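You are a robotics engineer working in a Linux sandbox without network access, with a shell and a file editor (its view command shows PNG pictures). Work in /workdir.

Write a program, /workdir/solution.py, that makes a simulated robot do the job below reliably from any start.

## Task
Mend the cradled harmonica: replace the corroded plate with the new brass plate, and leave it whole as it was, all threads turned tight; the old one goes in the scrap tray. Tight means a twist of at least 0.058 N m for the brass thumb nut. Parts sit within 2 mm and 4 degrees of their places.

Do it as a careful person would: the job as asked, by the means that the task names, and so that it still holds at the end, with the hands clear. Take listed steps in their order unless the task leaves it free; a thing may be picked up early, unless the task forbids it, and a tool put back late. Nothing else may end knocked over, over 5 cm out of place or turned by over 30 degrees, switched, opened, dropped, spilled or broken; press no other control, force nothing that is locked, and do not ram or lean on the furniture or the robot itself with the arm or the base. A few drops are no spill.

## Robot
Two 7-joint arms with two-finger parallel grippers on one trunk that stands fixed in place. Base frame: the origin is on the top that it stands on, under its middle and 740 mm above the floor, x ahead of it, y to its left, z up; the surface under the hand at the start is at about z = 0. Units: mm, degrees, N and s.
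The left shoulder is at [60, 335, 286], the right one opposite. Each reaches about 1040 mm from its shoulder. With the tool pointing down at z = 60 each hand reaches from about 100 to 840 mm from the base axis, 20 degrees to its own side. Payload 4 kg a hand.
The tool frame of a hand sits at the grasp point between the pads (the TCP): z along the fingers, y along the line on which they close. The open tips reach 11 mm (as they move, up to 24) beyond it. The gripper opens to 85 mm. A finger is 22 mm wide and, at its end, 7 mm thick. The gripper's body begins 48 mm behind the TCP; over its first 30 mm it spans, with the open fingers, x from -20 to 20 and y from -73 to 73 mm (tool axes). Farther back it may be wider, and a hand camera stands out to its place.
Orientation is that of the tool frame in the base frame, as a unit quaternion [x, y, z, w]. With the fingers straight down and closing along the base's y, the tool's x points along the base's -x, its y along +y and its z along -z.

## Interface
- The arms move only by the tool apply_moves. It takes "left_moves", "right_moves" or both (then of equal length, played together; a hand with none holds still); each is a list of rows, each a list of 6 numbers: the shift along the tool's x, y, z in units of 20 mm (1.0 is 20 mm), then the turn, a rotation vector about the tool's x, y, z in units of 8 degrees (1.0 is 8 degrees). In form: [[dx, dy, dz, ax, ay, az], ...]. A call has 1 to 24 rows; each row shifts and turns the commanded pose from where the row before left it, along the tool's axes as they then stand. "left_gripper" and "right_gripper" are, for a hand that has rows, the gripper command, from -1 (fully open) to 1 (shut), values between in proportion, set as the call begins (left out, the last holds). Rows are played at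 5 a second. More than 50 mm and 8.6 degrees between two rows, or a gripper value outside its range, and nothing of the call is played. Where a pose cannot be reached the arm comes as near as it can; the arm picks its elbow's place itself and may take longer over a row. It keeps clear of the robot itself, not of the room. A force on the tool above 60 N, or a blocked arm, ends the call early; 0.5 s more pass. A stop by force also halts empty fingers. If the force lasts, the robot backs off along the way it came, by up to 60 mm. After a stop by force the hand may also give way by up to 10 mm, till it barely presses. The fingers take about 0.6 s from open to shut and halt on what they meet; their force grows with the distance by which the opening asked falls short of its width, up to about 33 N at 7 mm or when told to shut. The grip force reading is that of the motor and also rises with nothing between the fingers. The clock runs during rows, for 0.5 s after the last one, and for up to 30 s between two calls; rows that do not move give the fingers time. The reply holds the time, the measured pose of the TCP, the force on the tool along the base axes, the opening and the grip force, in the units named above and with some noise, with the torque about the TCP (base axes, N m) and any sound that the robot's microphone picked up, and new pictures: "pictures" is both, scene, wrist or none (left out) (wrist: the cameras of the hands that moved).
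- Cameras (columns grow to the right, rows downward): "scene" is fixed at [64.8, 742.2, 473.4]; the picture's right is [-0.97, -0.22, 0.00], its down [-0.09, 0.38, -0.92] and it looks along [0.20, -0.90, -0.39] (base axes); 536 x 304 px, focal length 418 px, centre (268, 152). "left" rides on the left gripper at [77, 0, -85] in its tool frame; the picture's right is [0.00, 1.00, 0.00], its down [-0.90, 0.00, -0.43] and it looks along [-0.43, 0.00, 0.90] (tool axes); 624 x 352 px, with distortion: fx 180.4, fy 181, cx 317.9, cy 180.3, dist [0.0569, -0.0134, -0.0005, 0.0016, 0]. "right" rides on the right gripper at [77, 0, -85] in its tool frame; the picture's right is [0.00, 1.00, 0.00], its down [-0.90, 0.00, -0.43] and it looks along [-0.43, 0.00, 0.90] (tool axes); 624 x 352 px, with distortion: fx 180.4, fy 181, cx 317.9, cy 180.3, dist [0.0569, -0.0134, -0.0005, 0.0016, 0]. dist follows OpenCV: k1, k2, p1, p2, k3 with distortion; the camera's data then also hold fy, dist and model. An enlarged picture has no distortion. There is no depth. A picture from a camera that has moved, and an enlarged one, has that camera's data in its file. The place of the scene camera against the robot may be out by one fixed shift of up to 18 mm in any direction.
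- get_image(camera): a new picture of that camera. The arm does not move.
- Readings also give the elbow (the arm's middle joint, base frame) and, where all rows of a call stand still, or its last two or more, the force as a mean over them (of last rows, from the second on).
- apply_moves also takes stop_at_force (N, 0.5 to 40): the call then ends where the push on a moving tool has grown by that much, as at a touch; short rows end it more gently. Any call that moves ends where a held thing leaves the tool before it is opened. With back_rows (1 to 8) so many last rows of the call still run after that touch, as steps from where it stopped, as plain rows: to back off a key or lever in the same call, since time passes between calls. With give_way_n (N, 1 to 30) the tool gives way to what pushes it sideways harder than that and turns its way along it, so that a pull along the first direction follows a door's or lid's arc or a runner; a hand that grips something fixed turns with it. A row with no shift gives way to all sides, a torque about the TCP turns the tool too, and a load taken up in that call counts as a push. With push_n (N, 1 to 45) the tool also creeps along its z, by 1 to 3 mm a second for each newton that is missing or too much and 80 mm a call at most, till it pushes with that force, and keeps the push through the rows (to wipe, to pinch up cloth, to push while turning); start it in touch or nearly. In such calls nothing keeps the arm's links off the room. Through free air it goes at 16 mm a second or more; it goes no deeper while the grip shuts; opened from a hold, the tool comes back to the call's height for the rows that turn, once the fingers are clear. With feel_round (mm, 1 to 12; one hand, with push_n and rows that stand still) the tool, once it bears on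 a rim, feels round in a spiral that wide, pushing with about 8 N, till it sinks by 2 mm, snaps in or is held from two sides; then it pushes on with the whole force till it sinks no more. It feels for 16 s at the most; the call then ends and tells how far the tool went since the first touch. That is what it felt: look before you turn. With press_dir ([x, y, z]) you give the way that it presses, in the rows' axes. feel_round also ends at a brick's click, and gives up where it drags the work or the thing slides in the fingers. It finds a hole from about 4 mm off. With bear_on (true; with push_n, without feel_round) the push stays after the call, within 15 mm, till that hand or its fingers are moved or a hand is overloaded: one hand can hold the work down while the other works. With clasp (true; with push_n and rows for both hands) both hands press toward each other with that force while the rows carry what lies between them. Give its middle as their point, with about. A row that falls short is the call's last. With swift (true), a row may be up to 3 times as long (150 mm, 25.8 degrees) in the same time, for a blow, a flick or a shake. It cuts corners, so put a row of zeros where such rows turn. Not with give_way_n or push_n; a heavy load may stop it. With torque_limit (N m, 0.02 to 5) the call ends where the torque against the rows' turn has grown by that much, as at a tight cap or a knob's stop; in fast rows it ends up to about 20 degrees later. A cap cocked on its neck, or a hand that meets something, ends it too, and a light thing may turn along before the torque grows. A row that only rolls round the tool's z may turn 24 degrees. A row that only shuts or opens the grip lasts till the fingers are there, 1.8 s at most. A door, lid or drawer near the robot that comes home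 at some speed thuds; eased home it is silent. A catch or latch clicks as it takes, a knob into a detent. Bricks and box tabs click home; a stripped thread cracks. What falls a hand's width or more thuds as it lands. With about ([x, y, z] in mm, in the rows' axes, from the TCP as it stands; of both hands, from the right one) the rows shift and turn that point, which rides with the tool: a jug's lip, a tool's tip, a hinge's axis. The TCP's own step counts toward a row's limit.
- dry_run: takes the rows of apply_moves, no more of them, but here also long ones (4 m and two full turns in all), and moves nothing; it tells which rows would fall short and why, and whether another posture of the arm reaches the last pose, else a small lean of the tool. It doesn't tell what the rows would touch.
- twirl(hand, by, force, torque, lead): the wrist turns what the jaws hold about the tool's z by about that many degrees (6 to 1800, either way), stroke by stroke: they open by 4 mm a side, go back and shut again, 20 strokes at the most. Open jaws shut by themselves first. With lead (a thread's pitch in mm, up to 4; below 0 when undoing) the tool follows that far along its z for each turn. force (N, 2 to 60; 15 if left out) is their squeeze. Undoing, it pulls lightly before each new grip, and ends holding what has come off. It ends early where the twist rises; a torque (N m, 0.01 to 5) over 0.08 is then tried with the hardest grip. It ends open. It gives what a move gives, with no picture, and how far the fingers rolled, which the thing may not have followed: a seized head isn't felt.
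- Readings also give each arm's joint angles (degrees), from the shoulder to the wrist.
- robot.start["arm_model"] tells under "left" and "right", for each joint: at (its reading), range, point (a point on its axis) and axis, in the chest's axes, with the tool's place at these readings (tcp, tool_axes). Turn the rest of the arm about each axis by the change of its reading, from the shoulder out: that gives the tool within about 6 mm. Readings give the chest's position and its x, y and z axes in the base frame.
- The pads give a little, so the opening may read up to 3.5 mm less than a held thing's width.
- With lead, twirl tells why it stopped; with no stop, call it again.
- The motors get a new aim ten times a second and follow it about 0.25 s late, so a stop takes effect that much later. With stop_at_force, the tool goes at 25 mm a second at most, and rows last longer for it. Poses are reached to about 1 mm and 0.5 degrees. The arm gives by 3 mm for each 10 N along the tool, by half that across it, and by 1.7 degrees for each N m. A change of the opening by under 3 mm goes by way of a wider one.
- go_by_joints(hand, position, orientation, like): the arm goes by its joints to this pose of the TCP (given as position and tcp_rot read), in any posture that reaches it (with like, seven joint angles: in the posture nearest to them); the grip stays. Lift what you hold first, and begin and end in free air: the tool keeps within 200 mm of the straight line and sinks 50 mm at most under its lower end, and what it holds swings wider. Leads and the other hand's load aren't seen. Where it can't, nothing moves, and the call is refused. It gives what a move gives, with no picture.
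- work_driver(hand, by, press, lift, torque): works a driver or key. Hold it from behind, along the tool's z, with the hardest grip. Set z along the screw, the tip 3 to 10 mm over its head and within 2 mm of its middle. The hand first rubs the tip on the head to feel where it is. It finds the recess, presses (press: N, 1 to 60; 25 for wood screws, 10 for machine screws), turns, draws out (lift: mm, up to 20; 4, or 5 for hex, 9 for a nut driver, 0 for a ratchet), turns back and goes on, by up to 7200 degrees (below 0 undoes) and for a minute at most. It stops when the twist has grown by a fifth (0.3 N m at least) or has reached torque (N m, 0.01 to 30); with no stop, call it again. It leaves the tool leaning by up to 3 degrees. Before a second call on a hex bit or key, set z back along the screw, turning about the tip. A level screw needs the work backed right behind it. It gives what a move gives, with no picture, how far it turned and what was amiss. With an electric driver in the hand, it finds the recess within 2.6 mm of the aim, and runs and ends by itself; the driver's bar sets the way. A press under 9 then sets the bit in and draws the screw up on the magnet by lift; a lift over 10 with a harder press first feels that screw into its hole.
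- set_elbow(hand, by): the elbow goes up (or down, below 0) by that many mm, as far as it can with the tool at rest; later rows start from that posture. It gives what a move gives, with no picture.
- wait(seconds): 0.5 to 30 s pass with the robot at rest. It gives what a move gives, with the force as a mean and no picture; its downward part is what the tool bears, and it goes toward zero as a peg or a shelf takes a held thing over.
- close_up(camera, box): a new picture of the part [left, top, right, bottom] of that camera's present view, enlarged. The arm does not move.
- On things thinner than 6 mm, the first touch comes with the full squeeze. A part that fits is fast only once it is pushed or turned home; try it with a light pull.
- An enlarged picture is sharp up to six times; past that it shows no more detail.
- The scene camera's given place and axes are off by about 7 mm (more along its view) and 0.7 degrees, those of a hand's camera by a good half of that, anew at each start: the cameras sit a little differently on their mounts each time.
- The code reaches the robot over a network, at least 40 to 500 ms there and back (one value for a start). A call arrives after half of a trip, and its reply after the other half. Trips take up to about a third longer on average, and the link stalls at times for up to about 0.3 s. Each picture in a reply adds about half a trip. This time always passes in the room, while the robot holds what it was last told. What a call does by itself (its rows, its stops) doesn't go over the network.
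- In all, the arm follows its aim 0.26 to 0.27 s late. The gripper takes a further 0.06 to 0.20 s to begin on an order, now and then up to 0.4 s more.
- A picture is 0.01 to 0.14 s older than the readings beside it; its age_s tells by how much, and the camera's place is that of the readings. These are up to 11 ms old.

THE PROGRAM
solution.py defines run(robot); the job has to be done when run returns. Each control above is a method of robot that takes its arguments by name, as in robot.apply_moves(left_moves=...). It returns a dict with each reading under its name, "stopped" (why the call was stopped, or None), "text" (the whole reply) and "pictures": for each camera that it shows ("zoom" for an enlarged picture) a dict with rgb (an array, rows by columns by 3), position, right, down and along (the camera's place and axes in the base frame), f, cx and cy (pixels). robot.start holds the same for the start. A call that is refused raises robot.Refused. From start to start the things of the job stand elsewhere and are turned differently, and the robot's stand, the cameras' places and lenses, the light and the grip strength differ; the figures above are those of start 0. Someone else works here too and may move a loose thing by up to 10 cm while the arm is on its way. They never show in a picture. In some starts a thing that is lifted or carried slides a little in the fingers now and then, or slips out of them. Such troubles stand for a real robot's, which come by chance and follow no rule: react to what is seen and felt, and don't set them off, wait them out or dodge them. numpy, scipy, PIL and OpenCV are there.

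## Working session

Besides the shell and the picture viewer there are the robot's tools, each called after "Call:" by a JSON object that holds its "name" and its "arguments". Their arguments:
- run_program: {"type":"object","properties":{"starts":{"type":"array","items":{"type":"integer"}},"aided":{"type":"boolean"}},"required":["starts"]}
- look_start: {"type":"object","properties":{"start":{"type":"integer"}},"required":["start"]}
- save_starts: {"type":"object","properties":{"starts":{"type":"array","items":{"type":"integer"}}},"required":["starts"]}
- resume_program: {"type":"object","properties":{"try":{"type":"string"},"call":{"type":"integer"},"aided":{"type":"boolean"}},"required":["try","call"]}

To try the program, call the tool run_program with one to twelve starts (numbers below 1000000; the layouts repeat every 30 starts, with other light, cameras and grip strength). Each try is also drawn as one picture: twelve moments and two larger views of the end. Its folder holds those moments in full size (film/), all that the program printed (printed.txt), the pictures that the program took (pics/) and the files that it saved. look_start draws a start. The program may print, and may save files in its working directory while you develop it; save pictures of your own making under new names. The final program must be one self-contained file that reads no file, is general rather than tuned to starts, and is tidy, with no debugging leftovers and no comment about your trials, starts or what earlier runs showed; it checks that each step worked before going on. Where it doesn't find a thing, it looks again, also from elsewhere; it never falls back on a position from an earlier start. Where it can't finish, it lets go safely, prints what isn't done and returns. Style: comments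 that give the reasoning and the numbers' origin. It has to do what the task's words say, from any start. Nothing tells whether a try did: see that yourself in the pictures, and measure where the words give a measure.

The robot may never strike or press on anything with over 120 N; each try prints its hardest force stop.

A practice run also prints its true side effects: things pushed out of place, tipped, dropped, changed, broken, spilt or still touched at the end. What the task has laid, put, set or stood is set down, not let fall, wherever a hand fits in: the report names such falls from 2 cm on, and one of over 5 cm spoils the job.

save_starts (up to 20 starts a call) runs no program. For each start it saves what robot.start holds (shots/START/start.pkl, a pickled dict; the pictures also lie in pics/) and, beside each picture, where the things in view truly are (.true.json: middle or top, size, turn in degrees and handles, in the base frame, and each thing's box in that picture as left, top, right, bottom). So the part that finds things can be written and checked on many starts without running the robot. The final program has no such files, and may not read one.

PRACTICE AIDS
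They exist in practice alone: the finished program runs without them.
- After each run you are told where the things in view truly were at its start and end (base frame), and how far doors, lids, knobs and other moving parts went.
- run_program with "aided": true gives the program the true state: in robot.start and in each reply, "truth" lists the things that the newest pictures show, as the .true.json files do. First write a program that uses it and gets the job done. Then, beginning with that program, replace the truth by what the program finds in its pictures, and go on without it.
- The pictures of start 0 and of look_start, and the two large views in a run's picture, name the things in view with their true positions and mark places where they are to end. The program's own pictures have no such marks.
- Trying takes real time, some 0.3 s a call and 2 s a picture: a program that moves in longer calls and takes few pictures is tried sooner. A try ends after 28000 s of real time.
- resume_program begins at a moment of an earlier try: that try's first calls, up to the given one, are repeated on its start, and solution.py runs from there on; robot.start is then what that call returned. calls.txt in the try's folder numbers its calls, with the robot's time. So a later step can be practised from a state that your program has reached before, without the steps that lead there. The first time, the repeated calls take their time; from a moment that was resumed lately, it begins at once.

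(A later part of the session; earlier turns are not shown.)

Call:
{"name": "run_program", "arguments": {"starts": [32,35,37,41], "aided": true}}

```text
start 32: the program ran to its end; ended at 52 s after 18 calls; force stops 0; side effects: none; picture: runs/034_start32/film.png
truly, at the start (base frame, mm): brass plate middle [262.0, -170.0, 18.0], turned -90.0 degrees; wooden comb middle [267.0, 45.0, 33.0], turned -90.0 degrees; silver plate middle [267.0, 45.0, 39.0], turned -90.0 degrees; top cover middle [267.0, 45.0, 43.0], turned -90.0 degrees; brass thumb nut middle [267.0, 118.0, 47.0], turned -90.0 degrees; brass thumb nut middle [267.0, -28.0, 47.0], turned -90.0 degrees; corroded plate middle [267.0, 45.0, 28.0], turned -90.0 degrees; harmonica leaflet middle [556.0, 17.0, 133.0], turned -97.0 degrees; repair board middle [312.0, 45.0, 13.0], turned -90.0 degrees; lower cover middle [267.0, 45.0, 34.0], turned -90.0 degrees; blue plug middle [509.0, -328.0, 6.0], turned -90.0 degrees; blue patch lead middle [412.0, -351.0, 3.0]; blue plug middle [509.0, -373.0, 6.0], turned -90.0 degrees; trackball ball middle [276.0, -366.0, 31.0], turned 95.0 degrees; small white dish middle [276.0, -366.0, 10.0], turned -85.0 degrees; green t-shirt middle [369.0, -539.0, 50.0]
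truly, at the end (base frame, mm): brass plate middle [262.0, -170.0, 18.0], turned -90.0 degrees; wooden comb middle [267.0, 45.0, 33.0], turned -90.0 degrees; silver plate middle [267.0, 45.0, 39.0], turned -90.0 degrees; top cover middle [267.0, 45.0, 43.0], turned -90.0 degrees; brass thumb nut middle [267.0, 118.0, 47.0], turned -90.0 degrees; brass thumb nut middle [267.0, -28.0, 47.0], turned -90.0 degrees; corroded plate middle [267.0, 45.0, 28.0], turned -90.0 degrees; lower cover middle [267.0, 45.0, 34.0], turned -90.0 degrees; repair board middle [312.0, 45.0, 13.0], turned -90.0 degrees; harmonica leaflet middle [556.0, 17.0, 133.0], turned -97.0 degrees; red t-shirt middle [397.0, 633.0, 48.0]; white tub middle [375.0, 625.0, 43.0], turned -90.0 degrees; scrap tray middle [166.0, -181.0, 10.0], turned -96.0 degrees; red patch lead middle [412.0, 442.0, 3.0]; red plug middle [509.0, 464.0, 6.0], turned -90.0 degrees; red plug middle [509.0, 419.0, 6.0], turned -90.0 degrees

start 35: the program ran to its end; ended at 54 s after 18 calls; force stops 0; side effects: none; picture: runs/034_start35/film.png
truly, at the start (base frame, mm): brass plate middle [262.0, -220.0, 18.0], turned -90.0 degrees; wooden comb middle [267.0, -5.0, 33.0], turned -90.0 degrees; silver plate middle [267.0, -5.0, 39.0], turned -90.0 degrees; top cover middle [267.0, -5.0, 43.0], turned -90.0 degrees; brass thumb nut middle [267.0, 68.0, 47.0], turned -90.0 degrees; brass thumb nut middle [267.0, -78.0, 47.0], turned -90.0 degrees; corroded plate middle [267.0, -5.0, 28.0], turned -90.0 degrees; harp scrap top [367.0, -215.0, 13.0], turned -90.0 degrees; harmonica leaflet middle [548.0, -74.0, 133.0], turned -88.0 degrees; repair board middle [312.0, -5.0, 13.0], turned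 -90.0 degrees; lower cover middle [267.0, -5.0, 34.0], turned -90.0 degrees; scrap tray middle [367.0, -215.0, 19.0], turned -90.0 degrees; blue plug middle [509.0, -378.0, 6.0], turned -90.0 degrees; blue patch lead middle [412.0, -401.0, 3.0]; blue plug middle [509.0, -423.0, 6.0], turned -90.0 degrees; trackball ball middle [283.0, -398.0, 31.0], turned 93.0 degrees
truly, at the end (base frame, mm): brass plate middle [262.0, -220.0, 18.0], turned -90.0 degrees; wooden comb middle [267.0, -5.0, 33.0], turned -90.0 degrees; silver plate middle [267.0, -5.0, 39.0], turned -90.0 degrees; top cover middle [267.0, -5.0, 43.0], turned -90.0 degrees; brass thumb nut middle [267.0, 68.0, 47.0], turned -90.0 degrees; brass thumb nut middle [267.0, -78.0, 47.0], turned -90.0 degrees; corroded plate middle [267.0, -5.0, 28.0], turned -90.0 degrees; harp scrap top [367.0, -215.0, 13.0], turned -90.0 degrees; lower cover middle [267.0, -5.0, 34.0], turned -90.0 degrees; repair board middle [312.0, -5.0, 13.0], turned -90.0 degrees; red t-shirt middle [397.0, 583.0, 48.0]; harmonica leaflet middle [548.0, -74.0, 133.0], turned -88.0 degrees; white tub middle [375.0, 575.0, 43.0], turned -90.0 degrees; scrap tray middle [367.0, -215.0, 19.0], turned -90.0 degrees; red patch lead middle [412.0, 392.0, 3.0]; red plug middle [509.0, 414.0, 6.0], turned -90.0 degrees

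start 37: the program ran to its end; ended at 55 s after 18 calls; force stops 0; side effects: none; picture: runs/034_start37/film.png
truly, at the start (base frame, mm): brass plate middle [212.0, -120.0, 18.0], turned -90.0 degrees; wooden comb middle [217.0, 95.0, 33.0], turned -90.0 degrees; silver plate middle [217.0, 95.0, 39.0], turned -90.0 degrees; top cover middle [217.0, 95.0, 43.0], turned -90.0 degrees; brass thumb nut middle [217.0, 168.0, 47.0], turned -90.0 degrees; brass thumb nut middle [217.0, 22.0, 47.0], turned -90.0 degrees; corroded plate middle [217.0, 95.0, 28.0], turned -90.0 degrees; harp scrap top [317.0, -115.0, 13.0], turned -90.0 degrees; harmonica leaflet middle [497.0, -13.0, 133.0], turned -91.0 degrees; scrap tray middle [317.0, -115.0, 19.0], turned -90.0 degrees; blue plug middle [459.0, -278.0, 6.0], turned -90.0 degrees; repair board middle [262.0, 95.0, 13.0], turned -90.0 degrees; lower cover middle [217.0, 95.0, 34.0], turned -90.0 degrees; blue plug middle [459.0, -324.0, 6.0], turned -90.0 degrees; blue patch lead middle [362.0, -301.0, 3.0]; red plug middle [459.0, 468.0, 6.0], turned -90.0 degrees
truly, at the end (base frame, mm): brass plate middle [212.0, -120.0, 18.0], turned -90.0 degrees; wooden comb middle [217.0, 95.0, 33.0], turned -90.0 degrees; silver plate middle [217.0, 95.0, 39.0], turned -90.0 degrees; top cover middle [217.0, 95.0, 43.0], turned -90.0 degrees; brass thumb nut middle [217.0, 168.0, 47.0], turned -90.0 degrees; brass thumb nut middle [217.0, 22.0, 47.0], turned -90.0 degrees; corroded plate middle [217.0, 95.0, 28.0], turned -90.0 degrees; harp scrap top [317.0, -115.0, 13.0], turned -90.0 degrees; lower cover middle [217.0, 95.0, 34.0], turned -90.0 degrees; repair board middle [262.0, 95.0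, 13.0], turned -90.0 degrees; harmonica leaflet middle [497.0, -13.0, 133.0], turned -91.0 degrees; scrap tray middle [317.0, -115.0, 19.0], turned -90.0 degrees; red t-shirt middle [347.0, 683.0, 48.0]; white tub middle [325.0, 675.0, 43.0], turned -90.0 degrees; red patch lead middle [362.0, 492.0, 3.0]; red plug middle [459.0, 514.0, 6.0], turned -90.0 degrees

start 41: the program ran to its end; ended at 51 s after 18 calls; force stops 0; side effects: none; picture: runs/034_start41/film.png
truly, at the start (base frame, mm): brass plate middle [212.0, -120.0, 18.0], turned -90.0 degrees; wooden comb middle [217.0, 95.0, 33.0], turned -90.0 degrees; silver plate middle [217.0, 95.0, 39.0], turned -90.0 degrees; top cover middle [217.0, 95.0, 43.0], turned -90.0 degrees; brass thumb nut middle [217.0, 168.0, 47.0], turned -90.0 degrees; brass thumb nut middle [217.0, 22.0, 47.0], turned -90.0 degrees; corroded plate middle [217.0, 95.0, 28.0], turned -90.0 degrees; harp scrap top [317.0, -115.0, 13.0], turned -90.0 degrees; harmonica leaflet middle [478.0, 81.0, 133.0], turned -91.0 degrees; scrap tray middle [317.0, -115.0, 19.0], turned -90.0 degrees; red plug middle [459.0, 469.0, 6.0], turned -90.0 degrees; red plug middle [459.0, 514.0, 6.0], turned -90.0 degrees; red patch lead middle [362.0, 492.0, 3.0]; lower cover middle [217.0, 95.0, 34.0], turned -90.0 degrees; repair board middle [262.0, 95.0, 13.0], turned -90.0 degrees; blue plug middle [459.0, -278.0, 6.0], turned -90.0 degrees
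truly, at the end (base frame, mm): brass plate middle [212.0, -120.0, 18.0], turned -90.0 degrees; wooden comb middle [217.0, 95.0, 33.0], turned -90.0 degrees; silver plate middle [217.0, 95.0, 39.0], turned -90.0 degrees; top cover middle [217.0, 95.0, 43.0], turned -90.0 degrees; brass thumb nut middle [217.0, 168.0, 47.0], turned -90.0 degrees; brass thumb nut middle [217.0, 22.0, 47.0], turned -90.0 degrees; corroded plate middle [217.0, 95.0, 28.0], turned -90.0 degrees; harp scrap top [317.0, -115.0, 13.0], turned -90.0 degrees; lower cover middle [217.0, 95.0, 34.0], turned -90.0 degrees; repair board middle [262.0, 95.0, 13.0], turned -90.0 degrees; harmonica leaflet middle [478.0, 81.0, 133.0], turned -91.0 degrees; scrap tray middle [317.0, -115.0, 19.0], turned -90.0 degrees; red t-shirt middle [347.0, 683.0, 48.0]; white tub middle [325.0, 675.0, 43.0], turned -90.0 degrees; red patch lead middle [362.0, 492.0, 3.0]; red plug middle [459.0, 514.0, 6.0], turned -90.0 degrees
```

```bash
cd /workdir && ls && cat build.sh && wc -l dev/*.py && cat dev/a_vision.py
```

```text
__pycache__
build.sh
crop.py
dev
dev_v1
dev_v2
dev_v3
dev_v4
lg.sh
mont.py
pics
runs
shots
solution.py
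start0
truths.py
#!/bin/bash
cd /workdir
if [ "$1" = final ]; then cat dev/a_vision.py dev/b_hand.py dev/c_job.py | grep -v '#dbg$' > solution.py
else cat dev/a_vision.py dev/b_hand.py dev/c_job.py dev/z_dbg.py $1 > solution.py; fi
python3 -m py_compile solution.py && echo built
   400 dev/a_vision.py
   214 dev/b_hand.py
   710 dev/c_job.py
    21 dev/e1.py
   112 dev/e10.py
    43 dev/e11.py
    23 dev/e12.py
    20 dev/e13.py
    29 dev/e2.py
    19 dev/e3.py
    14 dev/e4.py
    15 dev/e5.py
    10 dev/e6.py
    21 dev/e7.py
    19 dev/e8.py
    20 dev/e9.py
    37 dev/lib0.py
   107 dev/lib1.py
    73 dev/lib2.py
     5 dev/load.py
    20 dev/t1.py
    12 dev/t2.py
    13 dev/t3.py
    94 dev/vis.py
    49 dev/x1.py
    69 dev/x2.py
    41 dev/x3.py
    41 dev/x4.py
    45 dev/x5.py
    46 dev/x6.py
    15 dev/x7.py
    41 dev/z_dbg.py
  2398 total
"""Mends the cradled harmonica with the right hand and its camera.

Lengths are in mm and angles in degrees, in the base frame. A heading is the
direction in the table's plane in which the tool's x, and so the camera's side
of the hand, points; for a long part it is the direction of its red dot.
"""
from collections import namedtuple
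from contextlib import suppress
from functools import partial
from itertools import islice, product

import cv2
import numpy as np
from scipy.optimize import least_squares
from scipy.spatial.transform import Rotation as Rot

BOARD = 9.0
RAIL = 17.0
LENGTH = 162.0
HALF_SPAN = 73.0
HOLE = 2.55
STUD_TIP = 47.5
NUT_SEAT, NUT_FREE, NUT_HEIGHT = 41.2, 45.4, 11.0
NUT_RINGS = (2.25, 6.6)
BOSS_RING = (4.2,)
STUD_RINGS = (1.0, 2.0)
TRAY = (200.0, 70.0)
CARRY = 52.5

Part = namedtuple("Part", "name width seat face top tips colour")
COVER = Part("top cover", 28, 40.2, 1.0, 5.8, 0.6, "metal")
SILVER = Part("silver plate", 30, 38.4, 1.8, 1.8, -3.8, "metal")
COMB = Part("comb", 28, 28.4, 10.0, 10.0, 2.5, "brown")
OLD = Part("corroded plate", 30, 26.6, 1.8, 1.8, -3.5, "olive")
BRASS = Part("brass plate", 30, 26.6, 1.8, 1.8, -3.5, "brass")
NUTS = [Part(f"{side} nut", 13.2, NUT_SEAT, NUT_HEIGHT, NUT_HEIGHT, 2.8, "brass") for side in ("left", "right")]

Place = namedtuple("Place", "centre heading pitch tipped", defaults=[0.0, 0])
Hold = namedtuple("Hold", "shift lean")


class Trouble(Exception):
    """A step didn't work."""


class Lost(Trouble):
    """The harmonica isn't where it was taken to be."""


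class Stopped(Trouble):
    """A move didn't get to its end."""


class Slipped(Trouble):
    """The hand no longer holds what it took."""


def along(heading):
    return np.array([np.cos(np.radians(heading)), np.sin(np.radians(heading)), 0.0])


def heading_of(vector):
    """Between -90 and 270: the wrist's range is centred on 90."""
    return (np.degrees(np.arctan2(vector[1], vector[0])) + 90) % 360 - 90


def at_height(point, z):
    return np.array([point[0], point[1], z], float)


def apart(a, b):
    return float(np.hypot(a[0] - b[0], a[1] - b[1]))


def frame(place):
    return Rot.from_euler("ZY", [place.heading, -place.pitch], degrees=True)


def holes_of(part, place):
    return place.centre + frame(place).apply([[HALF_SPAN, 0, part.face], [-HALF_SPAN, 0, part.face]])


def toward(heading, other):
    """Of a line's two directions, the one nearer to the other heading."""
    return heading_of(along(heading) * (1 if along(heading) @ along(other) >= 0 else -1))


# ---------------------------------------------------------------- seeing

class View:
    """One picture, with the camera's place corrected by the error of its mount."""

    def __init__(self, picture, mount, laden=False):
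        self.picture, self.laden = picture, laden
        self.rgb = np.asarray(picture["rgb"], np.float32)
        self.lens = np.array([picture["f"], picture.get("fy", picture["f"])])
        self.centre = np.array([picture["cx"], picture["cy"]])
        self.dist = picture.get("dist", np.zeros(5))
        self.remount(mount)

    def remount(self, mount):
        axes = np.array([self.picture[k] for k in ("right", "down", "along")], float).T
        self.eye = np.array(self.picture["position"], float) + axes @ mount[:3]
        self.axes = axes @ Rot.from_rotvec(np.radians(mount[3:])).as_matrix()

    def slopes(self, points):
        q = (np.asarray(points, float) - self.eye) @ self.axes
        depth = np.maximum(q[..., 2], 1e-3)
        return np.clip(q[..., 0] / depth, -2, 2), np.clip(q[..., 1] / depth, -1.2, 1.2)

    def pixels(self, points):
        x, y = self.slopes(points)
        k1, k2, p1, p2, k3 = self.dist
        r = x * x + y * y
        gain = 1 + r * (k1 + r * (k2 + r * k3))
        u = x * gain + 2 * p1 * x * y + p2 * (r + 2 * x * x)
        v = y * gain + 2 * p2 * x * y + p1 * (r + 2 * y * y)
        return np.stack([u, v], -1) * self.lens + self.centre

    def sample(self, points):
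        uv = self.pixels(points).astype(np.float32)
        image = cv2.remap(self.rgb, uv[..., 0], uv[..., 1], cv2.INTER_CUBIC, borderMode=cv2.BORDER_REPLICATE)
        return np.maximum(image, 0)

    def shows(self, points):
        """Whether the points are in the picture and clear of the wedge that the fingers fill."""
        uv = self.pixels(points)
        x, y = self.slopes(points)
        fingers = (y > 0.12) & (np.abs(x) < 0.45 + 1.3 * (y - 0.12))
        load = self.laden & (np.abs(x) < 0.19) & (y > -0.62)
        return (uv > 0).all(-1) & (uv < np.array(self.rgb.shape[1::-1]) - 1).all(-1) & ~fingers & ~load

    def slide(self, point, z):
        """The point at another height on the same line of sight."""
        return self.eye + (point - self.eye) * (z - self.eye[2]) / (point[2] - self.eye[2])


def level_grid(centre, half, res):
    steps = np.arange(-int(half / res), int(half / res) + 1) * res
    x, y = np.meshgrid(steps, steps)
    return np.asarray(centre, float) + np.stack([x, y, 0 * x], -1)


def colours(image):
    """Sorts pixels by the ratios of their channels, which shade and exposure hardly change."""
    r, g, b = np.moveaxis(np.log(image + 8), -1, 0)
    green, red = g - r > 0.1, g - r < -0.62
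    brass = (b - g < -0.62) & ~red & ~green
    return {"green": green, "red": red, "brass": brass,
            "metal": ~green & (g - r > -0.25) & (b - g > -0.42),
            "brown": ~green & ~brass & (g - r > -0.75),
            "olive": ~red & (b - g < -0.4) & (g < np.log(130))}


def edge_field(image, blur, faint):
    """Edge directions as doubled angles, so that light on dark and dark on light count alike."""
    level = cv2.GaussianBlur(np.log(image + 20), (0, 0), blur)
    gx, gy = (cv2.Sobel(level, cv2.CV_32F, dx, 1 - dx, scale=1 / 8) for dx in (1, 0))
    power = (gx * gx + gy * gy).sum(-1) + faint ** 2
    return (gx * gx - gy * gy).sum(-1) / power, (2 * gx * gy).sum(-1) / power


def gather(image, points, weights):
    """For each pixel, the weighted mean of the image at these offsets from it."""
    half = np.ceil(np.abs(points).max(0)).astype(int) + 1
    kernel = np.zeros((2 * half[1] + 1, 2 * half[0] + 1), np.float32)
    at = np.round(points + half).astype(int)
    np.add.at(kernel, (at[:, 1], at[:, 0]), weights / len(points))
    return cv2.filter2D(image.astype(np.float32), -1, kernel, borderType=cv2.BORDER_CONSTANT)


def edge_match(field, points, normals):
    """For each pixel, how well (-1 to 1) the edges round it follow an outline."""
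    return gather(field[0], points, np.cos(2 * normals)) + gather(field[1], points, np.sin(2 * normals))


FINE = 0.15
TURN = np.arange(72) * np.pi / 36
SPOKES = np.stack([np.cos(TURN), np.sin(TURN), 0 * TURN], -1)


def fit_ring(view, centre, radius):
    """The middle of the circle through the steepest place on each spoke, outliers weighted down."""
    steps = np.arange(-0.65, 0.66, 0.04)
    rows = np.c_[SPOKES[:, :2], np.ones(len(TURN))]
    for _ in range(2):
        level = np.sqrt(view.sample(centre + SPOKES[:, None] * (radius + steps)[None, :, None]) + 5)
        level = cv2.GaussianBlur(level, (0, 0), 2, sigmaY=0.6)
        slope = np.linalg.norm(cv2.Sobel(level, -1, 1, 0), axis=-1)[:, 5:-5]
        found = steps[5:-5][slope.argmax(1)]
        trust = np.minimum(slope.max(1) / (np.median(slope.max(1)) + 1e-6), 1)
        fit = np.zeros(3)
        for width in (0.4, 0.25, 0.15, 0.1):
            weight = trust / (1 + ((found - rows @ fit) / width) ** 2)
            fit = np.linalg.lstsq(rows * weight[:, None], found * weight, rcond=None)[0]
        centre = centre + [fit[0], fit[1], 0]
    return centre


def ring_map(view, guess, radii, reach, margin):
    """A fine grid round the guess, its edges, and how well circles about each of its points fit."""
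    grid = level_grid(guess, reach + margin, FINE)
    field = edge_field(view.sample(grid), 0.2 / FINE, 0.12 * FINE)
    score = np.mean([edge_match(field, SPOKES[:, :2] * r / FINE, TURN) for r in radii], 0)
    score[np.linalg.norm(grid - guess, axis=-1) > reach] = -1
    return grid, field, score


def find_ring(radii, view, guesses, reach):
    """The middle of level, concentric circles near one of the guesses, or None."""
    best, middle = 0.6, None
    for guess in guesses:
        grid, _, score = ring_map(view, guess, radii, reach, max(radii) + 1)
        if score.max() > best:
            best, middle = score.max(), grid[np.unravel_index(score.argmax(), score.shape)]
    log("ring", radii, "score %.2f" % best, "at", middle, "from", guesses[0])  #dbg
    return None if middle is None else fit_ring(view, middle, radii[0])


def find_hole(part, view, guesses, reach):
    """The middle of the hole in one end of the part near one of the guesses, or None.

    The red dot and the spots of rust are just as round, so the part's end has to fit as well:
    the hole lies on the middle line, 8 mm from the end.
    """
    t, end, flank = np.linspace(-0.85, 0.85, 20), LENGTH / 2 - HALF_SPAN, 0.5j * part.width
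    turns = np.radians(np.arange(0, 360, 2))[:, None]
    rim = np.r_[end + t * flank, t * end + flank, t * end - flank] * np.exp(1j * turns) / FINE
    normals = 2 * (turns + np.repeat([0, np.pi / 2, np.pi / 2], len(t)))
    best, middle = 0.72, None
    for guess in guesses:
        grid, field, ring = ring_map(view, guess, [HOLE], reach, 18)
        for at in peaks(grid, ring, 4, 3):
            on = (np.rint(at[0] + rim.imag).astype(int), np.rint(at[1] + rim.real).astype(int))
            if ring[at] > 0.5:
                score = (ring[at] + (field[0][on] * np.cos(normals) + field[1][on] * np.sin(normals)).mean(1).max()) / 2
                if score > best:
                    best, middle = score, grid[at]
    log("hole", "score %.2f" % best, "at", middle, "from", guesses[0])  #dbg
    return None if middle is None else fit_ring(view, middle, HOLE)


def crossing(first, a, second, b):
    """Where the lines of sight to a and b meet, or None if they pass more than 1 mm apart."""
    u, v = a - first.eye, b - second.eye
    s, t = np.linalg.lstsq(np.c_[u, -v], second.eye - first.eye, rcond=None)[0]
    point = first.eye + s * u
    return point if np.linalg.norm(point - second.eye - t * v) < 1 else None


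def redness(view, hole, outward):
    """How much redder than the rest the reddest 3 mm patch at this end of a part is, the hole left out."""
    a, b = np.meshgrid(np.arange(-22, 6, 0.5), np.arange(-12, 12, 0.5))
    points = hole + a[..., None] * along(outward) + b[..., None] * along(outward + 90)
    r, g, _ = np.moveaxis(np.log(view.sample(points) + 8), -1, 0)
    return float(cv2.blur((r - g - np.median(r - g)) * (np.hypot(a, b) > 4), (6, 6)).max())


def box_points(size, heading, step):
    """Points that fill a rectangle about the origin, and how far inside its edge each lies."""
    a, b = np.meshgrid(*[np.linspace(-s / 2, s / 2, int(s / step) + 1) for s in size])
    inset = np.minimum(size[0] / 2 - np.abs(a), size[1] / 2 - np.abs(b)).ravel()
    return np.outer(a, along(heading)[:2]) + np.outer(b, along(heading + 90)[:2]), inset


def outline(size, heading):
    """Points on a rectangle's sides, with their normals; the ends count as much as the flanks."""
    t = np.linspace(-0.45, 0.45, 30)
    u, v = along(heading)[:2] * size[0], along(heading + 90)[:2] * size[1]
    points = [np.outer(t, u) + v / 2, np.outer(t, u) - v / 2, np.outer(t, v) + u / 2, np.outer(t, v) - u / 2]
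    return np.vstack(points), np.radians(heading + np.repeat([90, 90, 0, 0], len(t)))


def score_boxes(view, near, reach, size, colour, headings, res):
    """For each point of a grid, the best heading of the rectangle there and its score (up to 1)."""
    grid = level_grid(near, reach + size[0] / 2 + 12, res)
    image, seen = view.sample(grid), view.shows(grid)
    field = [part * seen for part in edge_field(image, 1.2, 0.03 * res)]
    match = np.where(seen, colours(image)[colour], 0.4)
    best, turn = np.full(seen.shape, -1.0), np.zeros(seen.shape)
    for heading in headings:
        points, inset = box_points(np.add(size, 16), heading, res)
        inside, outside = inset > 10, inset < 5
        contrast = inside / inside.mean() - outside / outside.mean()
        edge, normals = outline(size, heading)
        score = 0.6 * gather(match, points / res, contrast) + 0.4 * edge_match(field, edge / res, normals)
        turn[score > best] = heading
        best = np.maximum(best, score)
    best[np.linalg.norm(grid - near, axis=-1) > reach] = -1
    return grid, turn, best


def peaks(grid, score, count, gap):
    """Indices of the highest scores, at least the gap apart."""
    score = score.copy()
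    for _ in range(count):
        at = np.unravel_index(score.argmax(), score.shape)
        score[np.linalg.norm(grid - grid[at], axis=-1) < gap] = -np.inf
        yield at


def refine_box(view, guess, heights, size, colour, res=1.2):
    """The best fit of the rectangle within 9 mm and 4 degrees of the guess, as (score, place)."""
    fits = []
    for z in heights:
        grid, turn, score = score_boxes(view, view.slide(guess.centre, z), 9, size, colour,
                                        guess.heading + np.arange(-4, 5), res)
        at, = peaks(grid, score, 1, 0)
        fits.append((score[at], Place(grid[at], turn[at] % 180)))
    return max(fits, key=lambda fit: fit[0])


def find_boxes(view, near, reach, heights, size, colour, count):
    """The likeliest places of a level rectangle of this size and colour, as (score, place), best first."""
    grid, turn, score = score_boxes(view, at_height(near, np.mean(heights)), reach, size, colour,
                                    np.arange(0, 180, 5), 3.0)
    found = [refine_box(view, Place(grid[at], turn[at]), heights, size, colour) for at in peaks(grid, score, count, 20)]
    log("boxes", colour, [("%.2f" % s, p.centre, float(p.heading)) for s, p in found])  #dbg
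    return sorted(found, key=lambda fit: -fit[0])


def tray_is_at(view, tray):
    """Whether it is red 6 mm inside, and not red 6 mm outside, each side of the tray that is in sight."""
    for margin in (-12, 12):
        edge, _ = outline(np.add(TRAY, margin), tray.heading)
        points = (tray.centre + np.c_[edge, np.zeros(len(edge))]).reshape(4, -1, 3)
        seen = view.shows(points)
        wrong = (colours(view.sample(points))["red"] != (margin < 0)) & seen
        log("tray sides", margin, wrong.sum(1), seen.sum(1))  #dbg
        if (wrong.sum(1) > 0.3 * seen.sum(1) + 2).any():
            return False
    return True


def find_nuts(view, near, reach, count):
    """The likeliest places of a nut: a brass patch of its size with an edge all round."""
    res = 0.7
    grid = level_grid(near, reach + 15, res)
    image, seen = view.sample(grid), view.shows(grid)
    kinds = colours(image)
    match = (0.7 * kinds["brass"] + 0.3 * ~kinds["green"]) * seen
    field = [part * seen for part in edge_field(image, 1.2, 0.03 * res)]
    ring = SPOKES[:, :2] / res
    score = gather(match, ring * 4.5, 1.0) - gather(match, ring * 11, 1.0) + 0.5 * edge_match(field, ring * 7, TURN)
    score[np.linalg.norm(grid - near, axis=-1) > reach] = -1
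    log("nuts", [("%.2f" % score[at], grid[at]) for at in peaks(grid, score, count, 12)])  #dbg
    return [grid[at] for at in peaks(grid, score, count, 12)]


def find_lying_nut(view, guess, reach):
    """The place of a nut that lies on its side on the board, heading the way its boss points, or None.

    From above it shows as a barrel of 8 by 14 mm with a boss of 3 by 8 mm.
    """
    res = 0.4
    grid = level_grid(view.slide(guess, BOARD + 7), reach + 14, res)
    kinds = colours(view.sample(grid))
    match = 0.5 * kinds["brass"] + 0.5 * ~kinds["green"]
    a, b = (axis.ravel() for axis in np.mgrid[-6.4:9.6:res, -9.2:9.3:res])
    inside = ((np.abs(a) < 4) & (np.abs(b) < 6.9)) | ((a > 0) & (a < 7.2) & (np.abs(b) < 4))
    contrast = inside / inside.mean() - ~inside / (~inside).mean()
    best, place = 0.72, None
    for heading in range(-90, 270, 5):
        score = gather(match, (np.outer(a, along(heading)) + np.outer(b, along(heading + 90)))[:, :2] / res, contrast)
        at, = peaks(grid, score, 1, 0)
        if score[at] > best:
            best, place = score[at], Place(at_height(grid[at], BOARD), heading, tipped=90)
    log("lying %.2f" % best, place)  #dbg
    return place


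class FreeRoom:
    """A map of the bare, green board, from which places to put things are handed out."""
    RES = 1.5

    def __init__(self, view, centre):
        self.grid = level_grid(at_height(centre, BOARD), 250, self.RES)
        self.free = colours(view.sample(self.grid))["green"] & view.shows(self.grid)

    def crowding(self, sizes, heading, margin):
        shapes = [box_points(np.add(size, margin), heading, self.RES)[0] / self.RES for size in sizes]
        return sum(1 - gather(self.free, shape, 1.0) for shape in shapes)

    def claim(self, near, heading, sizes):
        """A place near the given one where all these concentric rectangles are free, roomy if it can be."""
        options = []
        for turn in (0, 90):
            crowded = self.crowding(sizes, heading + turn, 0)
            cost = (np.linalg.norm(self.grid - near, axis=-1) + turn / 3 + 8000 * crowded
                    + 200 * self.crowding(sizes, heading + turn, 16))
            at = np.unravel_index(cost.argmin(), cost.shape)
            options.append((cost[at], crowded[at], Place(self.grid[at], heading + turn)))
        _, crowded, place = min(options, key=lambda option: option[0])
        log("claim", place, crowded)  #dbg
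        if crowded > 0.03:
            raise Trouble("there is no room on the board to put the parts down")
        inside = np.abs(frame(place).inv().apply((self.grid - place.centre).reshape(-1, 3))[:, :2])
        for size in sizes:
            self.free &= ~(inside < np.divide(size, 2)).all(1).reshape(self.free.shape)
        return place
```

```bash
cd /workdir && cat dev/b_hand.py && cat dev/z_dbg.py
```

```text
# ---------------------------------------------------------------- moving

SHOULDER = np.array([60.0, -335.0, 286.0])
WRIST = 309.5
CAMERA = np.array([77.0, 0.0, -85.0])
STILL = [[0.0] * 6]
HOVER = 90.0
RIGHT_REST = ([280, 50, 235], 90, 0, [60, 22, 0, 90, 0, 68, 30])
LEFT_REST = ([290, 570, 340], 0, 0, [-46, 3, 0, 97, 0, 80, 46])


def facing(heading, lean=0.0):
    """The tool pointing down; a lean swings the fingers toward the heading."""
    return Rot.from_euler("ZY", [heading + 180, 180 + lean], degrees=True)


def tip_reach(width):
    """How far the fingertips stand beyond the TCP at this opening."""
    return float(np.interp(width, [14, 30, 40, 60, 85], [24.4, 23.4, 22.4, 18.6, 10.9]))


def in_reach(point, heading, lean=0.0):
    """The elbow's range keeps the wrist 243 to 735 mm from the shoulder; the trunk and the arms' feet take 120 mm.

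    The upper arm (421 mm) stands straight up when the wrist is a forearm (314 mm) from the point
    above the shoulder. There joints 1 and 3 wind up against each other, so the wrist keeps away.
    """
    turn = facing(heading, lean)
    wrist = point - turn.apply([0, 0, WRIST])
    posts = (SHOULDER, SHOULDER * [1, -1, 1], SHOULDER * 0)
    clear = all(apart(p, post) > 120 for p in (point, point + turn.apply(CAMERA), wrist) for post in posts)
    return clear and 248 < np.linalg.norm(wrist - SHOULDER) < 726 and np.linalg.norm(wrist - SHOULDER - [0, 0, 421]) > 345


def pose_for(place, hold):
    """The hand's (point, heading, lean) when what it holds is at this place."""
    return place.centre + frame(place).apply(hold.shift), place.heading, place.pitch + hold.lean


class Hand:
    """One hand. Rows are relative to the commanded pose, so that pose is tracked as the aim."""

    def __init__(self, robot, side):
        self.robot, self.side = robot, side
        self.z_error = 0.0
        self.mount = np.zeros(6)
        self.held_width = None
        self.heading = 90.0
        self.lens = robot.start["pictures"][side]
        self.read(robot.start)
        self.anchor()

    def read(self, reply):
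        self.reply = reply
        own = {key[len(self.side) + 1:]: value for key, value in reply.items() if key.startswith(self.side)}
        self.p = np.array(own["position"], float) - [0, 0, self.z_error]
        self.turn = Rot.from_quat(own["tcp_rot"])
        ahead = self.turn.apply([1, 0, 0])
        self.heading += (heading_of(ahead) - self.heading + 180) % 360 - 180
        self.lean = np.degrees(np.arcsin(ahead[2]))
        self.width, self.joints = own["grip_width"], own["joint angles"]
        self.force = np.array(own.get("mean force", own["ft_force"]), float)

    def anchor(self):
        self.aim, self.aim_turn = self.p, self.turn

    def play(self, rows, width=None, **how):
        """Plays rows; returns why they were cut short, or None."""
        if width is not None:
            how[f"{self.side}_gripper"] = float(np.clip(1 - 2 * width / 85, -1, 1))
        for first in range(0, len(rows), 24):
            some = np.array(rows[first:first + 24], float)
            # Halfway through the rows' roll is within half a turn of wherever they stop.
            self.heading -= 4 * some[:, 5].sum()
            self.read(self.robot.apply_moves(**{f"{self.side}_moves": some.tolist()}, **how))
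            stop = self.reply["stopped"] or ("out of reach" if "out of reach" in self.reply["text"] else None)
            trace(self, rows, width, how)  #dbg
            # After a stop, and in calls that push, the robot aims anew from where the tool is.
            if stop or "push_n" in how:
                self.anchor()
            if self.held_width and (self.width < self.held_width - 3 or "left the tool" in (stop or "")):
                self.held_width = None
                raise Slipped("it slipped out of the fingers")
            if stop:
                return stop
        return None

    def move(self, point, heading=None, lean=0.0, step=25.0, width=None, still=0):
        """A straight move through free air; without a heading the hand doesn't turn."""
        point, start = np.array(point, float), self.aim_turn
        turn = start if heading is None else facing(heading, lean)
        swing = np.radians([0, 0, 0 if heading is None else heading - self.heading])
        rest = (start.inv() * Rot.from_rotvec(-swing) * turn).as_rotvec()
        angle = np.degrees(np.linalg.norm(swing) + np.linalg.norm(rest))
        n = int(np.ceil(max(np.linalg.norm(point - self.aim) / step, angle / 8, 1)))
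        turns = [Rot.from_rotvec(swing * i / n) * start * Rot.from_rotvec(rest * i / n) for i in range(n + 1)]
        rows = [np.r_[a.inv().apply(point - self.aim) / (20 * n), (a.inv() * b).as_rotvec(degrees=True) / 8]
                for a, b in zip(turns, turns[1:])]
        among_things = point[2] < min(HOVER - 1, self.aim[2] + 3)
        self.aim, self.aim_turn = point, turn
        stop = self.play(rows + STILL * still, width, **({"stop_at_force": 4} if among_things else {}))
        # Nearly shut fingers that have touched something count as holding it, and their leaving ends the call.
        if "left the tool" in (stop or ""):
            return self.move(point, heading, lean, step, still=still)
        if stop:
            raise Stopped(f"a move was stopped ({stop})")
        # Each reading is the aim plus scatter, so a share of it keeps the tracked aim from drifting.
        self.aim = point + 0.3 * (self.p - point)
        self.aim_turn = turn * Rot.from_rotvec(0.3 * (turn.inv() * self.turn).as_rotvec())

    def swing(self, point, heading, lean, posture):
        """Goes there by the joints, into the posture nearest to the given one."""
        self.heading = heading
        self.read(self.robot.go_by_joints(hand=self.side, position=list(map(float, point)), like=posture,
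                                          orientation=facing(heading, lean).as_quat().tolist()))
        self.anchor()
        trace(self, [], None, {'swing': 1})  #dbg
        if self.reply["stopped"]:
            raise Stopped(f"a move was stopped ({self.reply['stopped']})")

    def lower(self, point):
        """Goes down to the point; tells whether it met something before."""
        try:
            self.move(point, step=12)
        except Stopped:
            return True
        return False

    def settle(self, point, heading, lean=0.0, across=0.7, high=0.7, askew=0.6):
        """Every move lands with about 0.5 mm of scatter, so it is repeated till it lands close enough."""
        for attempt in range(40):
            slack = 1 + max(0, attempt - 12) * 0.06
            if (apart(self.p, point) < across * slack and abs(self.p[2] - point[2]) < high * slack
                    and np.degrees((facing(heading, lean).inv() * self.turn).magnitude()) < askew * slack):
                return
            self.move(point, heading, lean, step=4)
        raise Trouble("the hand doesn't come to rest where it should")

    def roll(self, angle, width=None, **how):
        """Turns about the tool's z, clockwise from above; with a width, the fingers go there first."""
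        n = max(int(np.ceil(abs(angle) / (8 if "about" in how else 24))), 1)
        self.aim_turn = self.aim_turn * Rot.from_euler("z", angle, degrees=True)
        return self.play(STILL * (width is not None) + [[0, 0, 0, 0, 0, angle / (8 * n)]] * n, width, **how)

    def rise(self, z, step=15.0):
        if z > self.p[2] + 1:
            self.move(at_height(self.p, z), step=step)

    def travel(self, point, heading, lean=0.0, width=None):
        """Up, across and down, so that nothing is swept off the board."""
        # Leaning takes joint 6 through zero, from where rows can bring the wrist back flipped.
        if not self.held_width and (self.joints[5] < 3 or abs(self.joints[4]) > 85):
            self.rise(170)
            self.swing(*RIGHT_REST)
        z = max(min(self.p[2], HOVER), point[2])
        if min(z, HOVER) > self.p[2] + 3:
            self.rise(min(z, HOVER))
        if abs(self.heading - heading) > 60 and abs(self.lean) < 2 and not self.held_width:
            self.roll(self.heading - heading)
        self.move(at_height(point, z), heading, lean, width=width, still=1)
        if z > point[2] + 1:
            self.move(point, step=15, still=1)

    def nose(self, way, force, distance):
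        """Creeps up (1) or down (-1). Unlike rows, this has next to no sideways scatter."""
        # The robot creeps by about 2.2 mm a second, or 0.45 mm a row, for each newton.
        rows = int(np.clip(distance / (0.45 * force), 3, 12))
        before = self.p[2]
        self.play(STILL * rows, push_n=force, press_dir=self.turn.inv().apply([0, 0, way]).tolist())
        return way * (self.p[2] - before)

    def sink(self, z, force=1.5):
        """Sinks to z; tells whether the tool came to bear on something before."""
        for _ in range(40):
            left = self.p[2] - z
            if left < 0.3:
                return False
            if self.nose(-1, force, 0.8 * left) < 0.25 and self.force[2] > 0.4 * force:
                break
        return True

    def draw_up(self, z):
        """Rises to z unless the load is caught; a pull of 3 N harms nothing."""
        while self.p[2] < z:
            if self.nose(1, 3, z - self.p[2] + 1) < 0.3:
                return False
        return True

    def grip(self, width):
        self.held_width = None
        self.play(STILL * 2, width)

    def twirl(self, **how):
        reply = self.robot.twirl(hand=self.side, **how)
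        self.read(reply)
        self.anchor()
        log("twirl", {k: v for k, v in reply.items() if not k.startswith(("left", "right", "chest", "text", "truth", "pictures"))}, self.heading)  #dbg
        return reply

    def look(self):
        return View(self.robot.get_image(camera=self.side)["pictures"][self.side], self.mount, bool(self.held_width))

    def look_at(self, point, half=0.0):
        """A close-up of the place, at least so many mm to each side; 104 px of the view is six times."""
        axes = self.turn.apply([[0, 1, 0], [-0.903, 0, -0.43], [-0.43, 0, 0.903]])
        wide = View({**self.lens, "position": self.p + self.turn.apply(CAMERA),
                     "right": axes[0], "down": axes[1], "along": axes[2]}, self.mount)
        corners = wide.pixels(point + np.array([[-1, -1, 0], [-1, 1, 0], [1, -1, 0], [1, 1, 0]]) * half)
        middle = wide.pixels(point)
        low, high = np.minimum(corners.min(0), middle - [52, 36]), np.maximum(corners.max(0), middle + [52, 36])
        box = [int(v) for v in (*np.clip(low, 0, [600, 330]), *np.clip(high, 20, [624, 352]))]
        return View(self.robot.close_up(camera=self.side, box=box)["pictures"]["zoom"], self.mount)


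np.set_printoptions(precision=2, suppress=True, linewidth=200)
_LOG = open('log.txt', 'w', buffering=1)
_S = {'truth': {}, 'n': 0, 'pic': 0, 'last': {}, 'p': np.zeros(3)}
def log(*a):
    print(*[round(float(x), 3) if isinstance(x, (float, np.floating)) else x for x in a], file=_LOG)
def trace(h, rows, width, how):
    l = h.reply
    ex = [x[:160] for x in l['text'].split('\n') if x and not x.startswith(('left_', 'right_', 'clock', 'chest', 'left joints', 'right joints'))]
    log('  #%d t%.0f n%d' % (_S['n'], l['clock'], len(rows)), {k[:6]: (round(v, 2) if isinstance(v, float) else v) for k, v in how.items() if k != 'press_dir'} or '', 'p' if h.side=='right' else 'LEFT', h.p.round(1), 'h%.1f' % h.heading, 'F', h.force.round(1), 'T', l[h.side+'_torque'], 'w', h.width, 'g', l[h.side+'_grasp_force'], 'J', [int(v) for v in l[h.side+'_joint angles']], ex or '')
def _short(x):
    w = x['name'].split()
    return '%s %s y%d t%d z%s' % (w[0][:4] + w[-1][:1], [int(v) for v in x['centre']], x['yaw'], x['tilt'], [int(v) for v in x['foot_top_z']])
class Logged:
    def __init__(s, r): s.r = r; s.start = r.start; s.Refused = r.Refused
    def __getattr__(s, k):
        f = getattr(s.r, k)
        def g(**a):
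            rep = f(**a); _S['n'] += 1
            if rep.get('truth'):
                _S['truth'] = rep['truth']
                if 'right_position' in rep: _S['p'] = np.array(rep['right_position'])
                for x in rep['truth']:
                    if 'yaw' not in x or not any(n in x['name'] for n in ('plate', 'comb', 'cover', 'board', 'scrap tray')): continue
                    old = _S.setdefault('pos', {}).get(x['name']); _S['pos'][x['name']] = x['centre']
                    if old and apart(old, x['centre']) > 5 and apart(x['centre'], _S['p']) > 8 and x['centre'][2] < 50:
                        log('JUMP', x['name'], old, '->', _short(x), 'call', _S['n'], 'hand', _S['p'])
                nuts = [x for x in rep['truth'] if 'nut' in x['name']]
                for x in nuts:
                    seen = _S.setdefault('nuts', [])
                    if min([apart(x['centre'], q) for q in seen] + [99]) > 5 and apart(x['centre'], _S['p']) > 8 and len(seen) > 1:
                        log('JUMP nut', _short(x), 'call', _S['n'], 'hand', _S['p'])
                    seen.append(x['centre'])
            if k in ('get_image', 'close_up'): log('  #%d %s' % (_S['n'], k), a.get('box', ''))
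            return rep
        return g
def state(job):
    now = sorted(_short(x) for x in _S['truth'] if 'centre' in x and any(n in x['name'] for n in ('plate', 'comb', 'cover', 'nut', 'board', 'scrap tray')))
    log('TRUE', ' | '.join(x for x in now if x not in _S['last']))
    _S['last'] = set(now)
```

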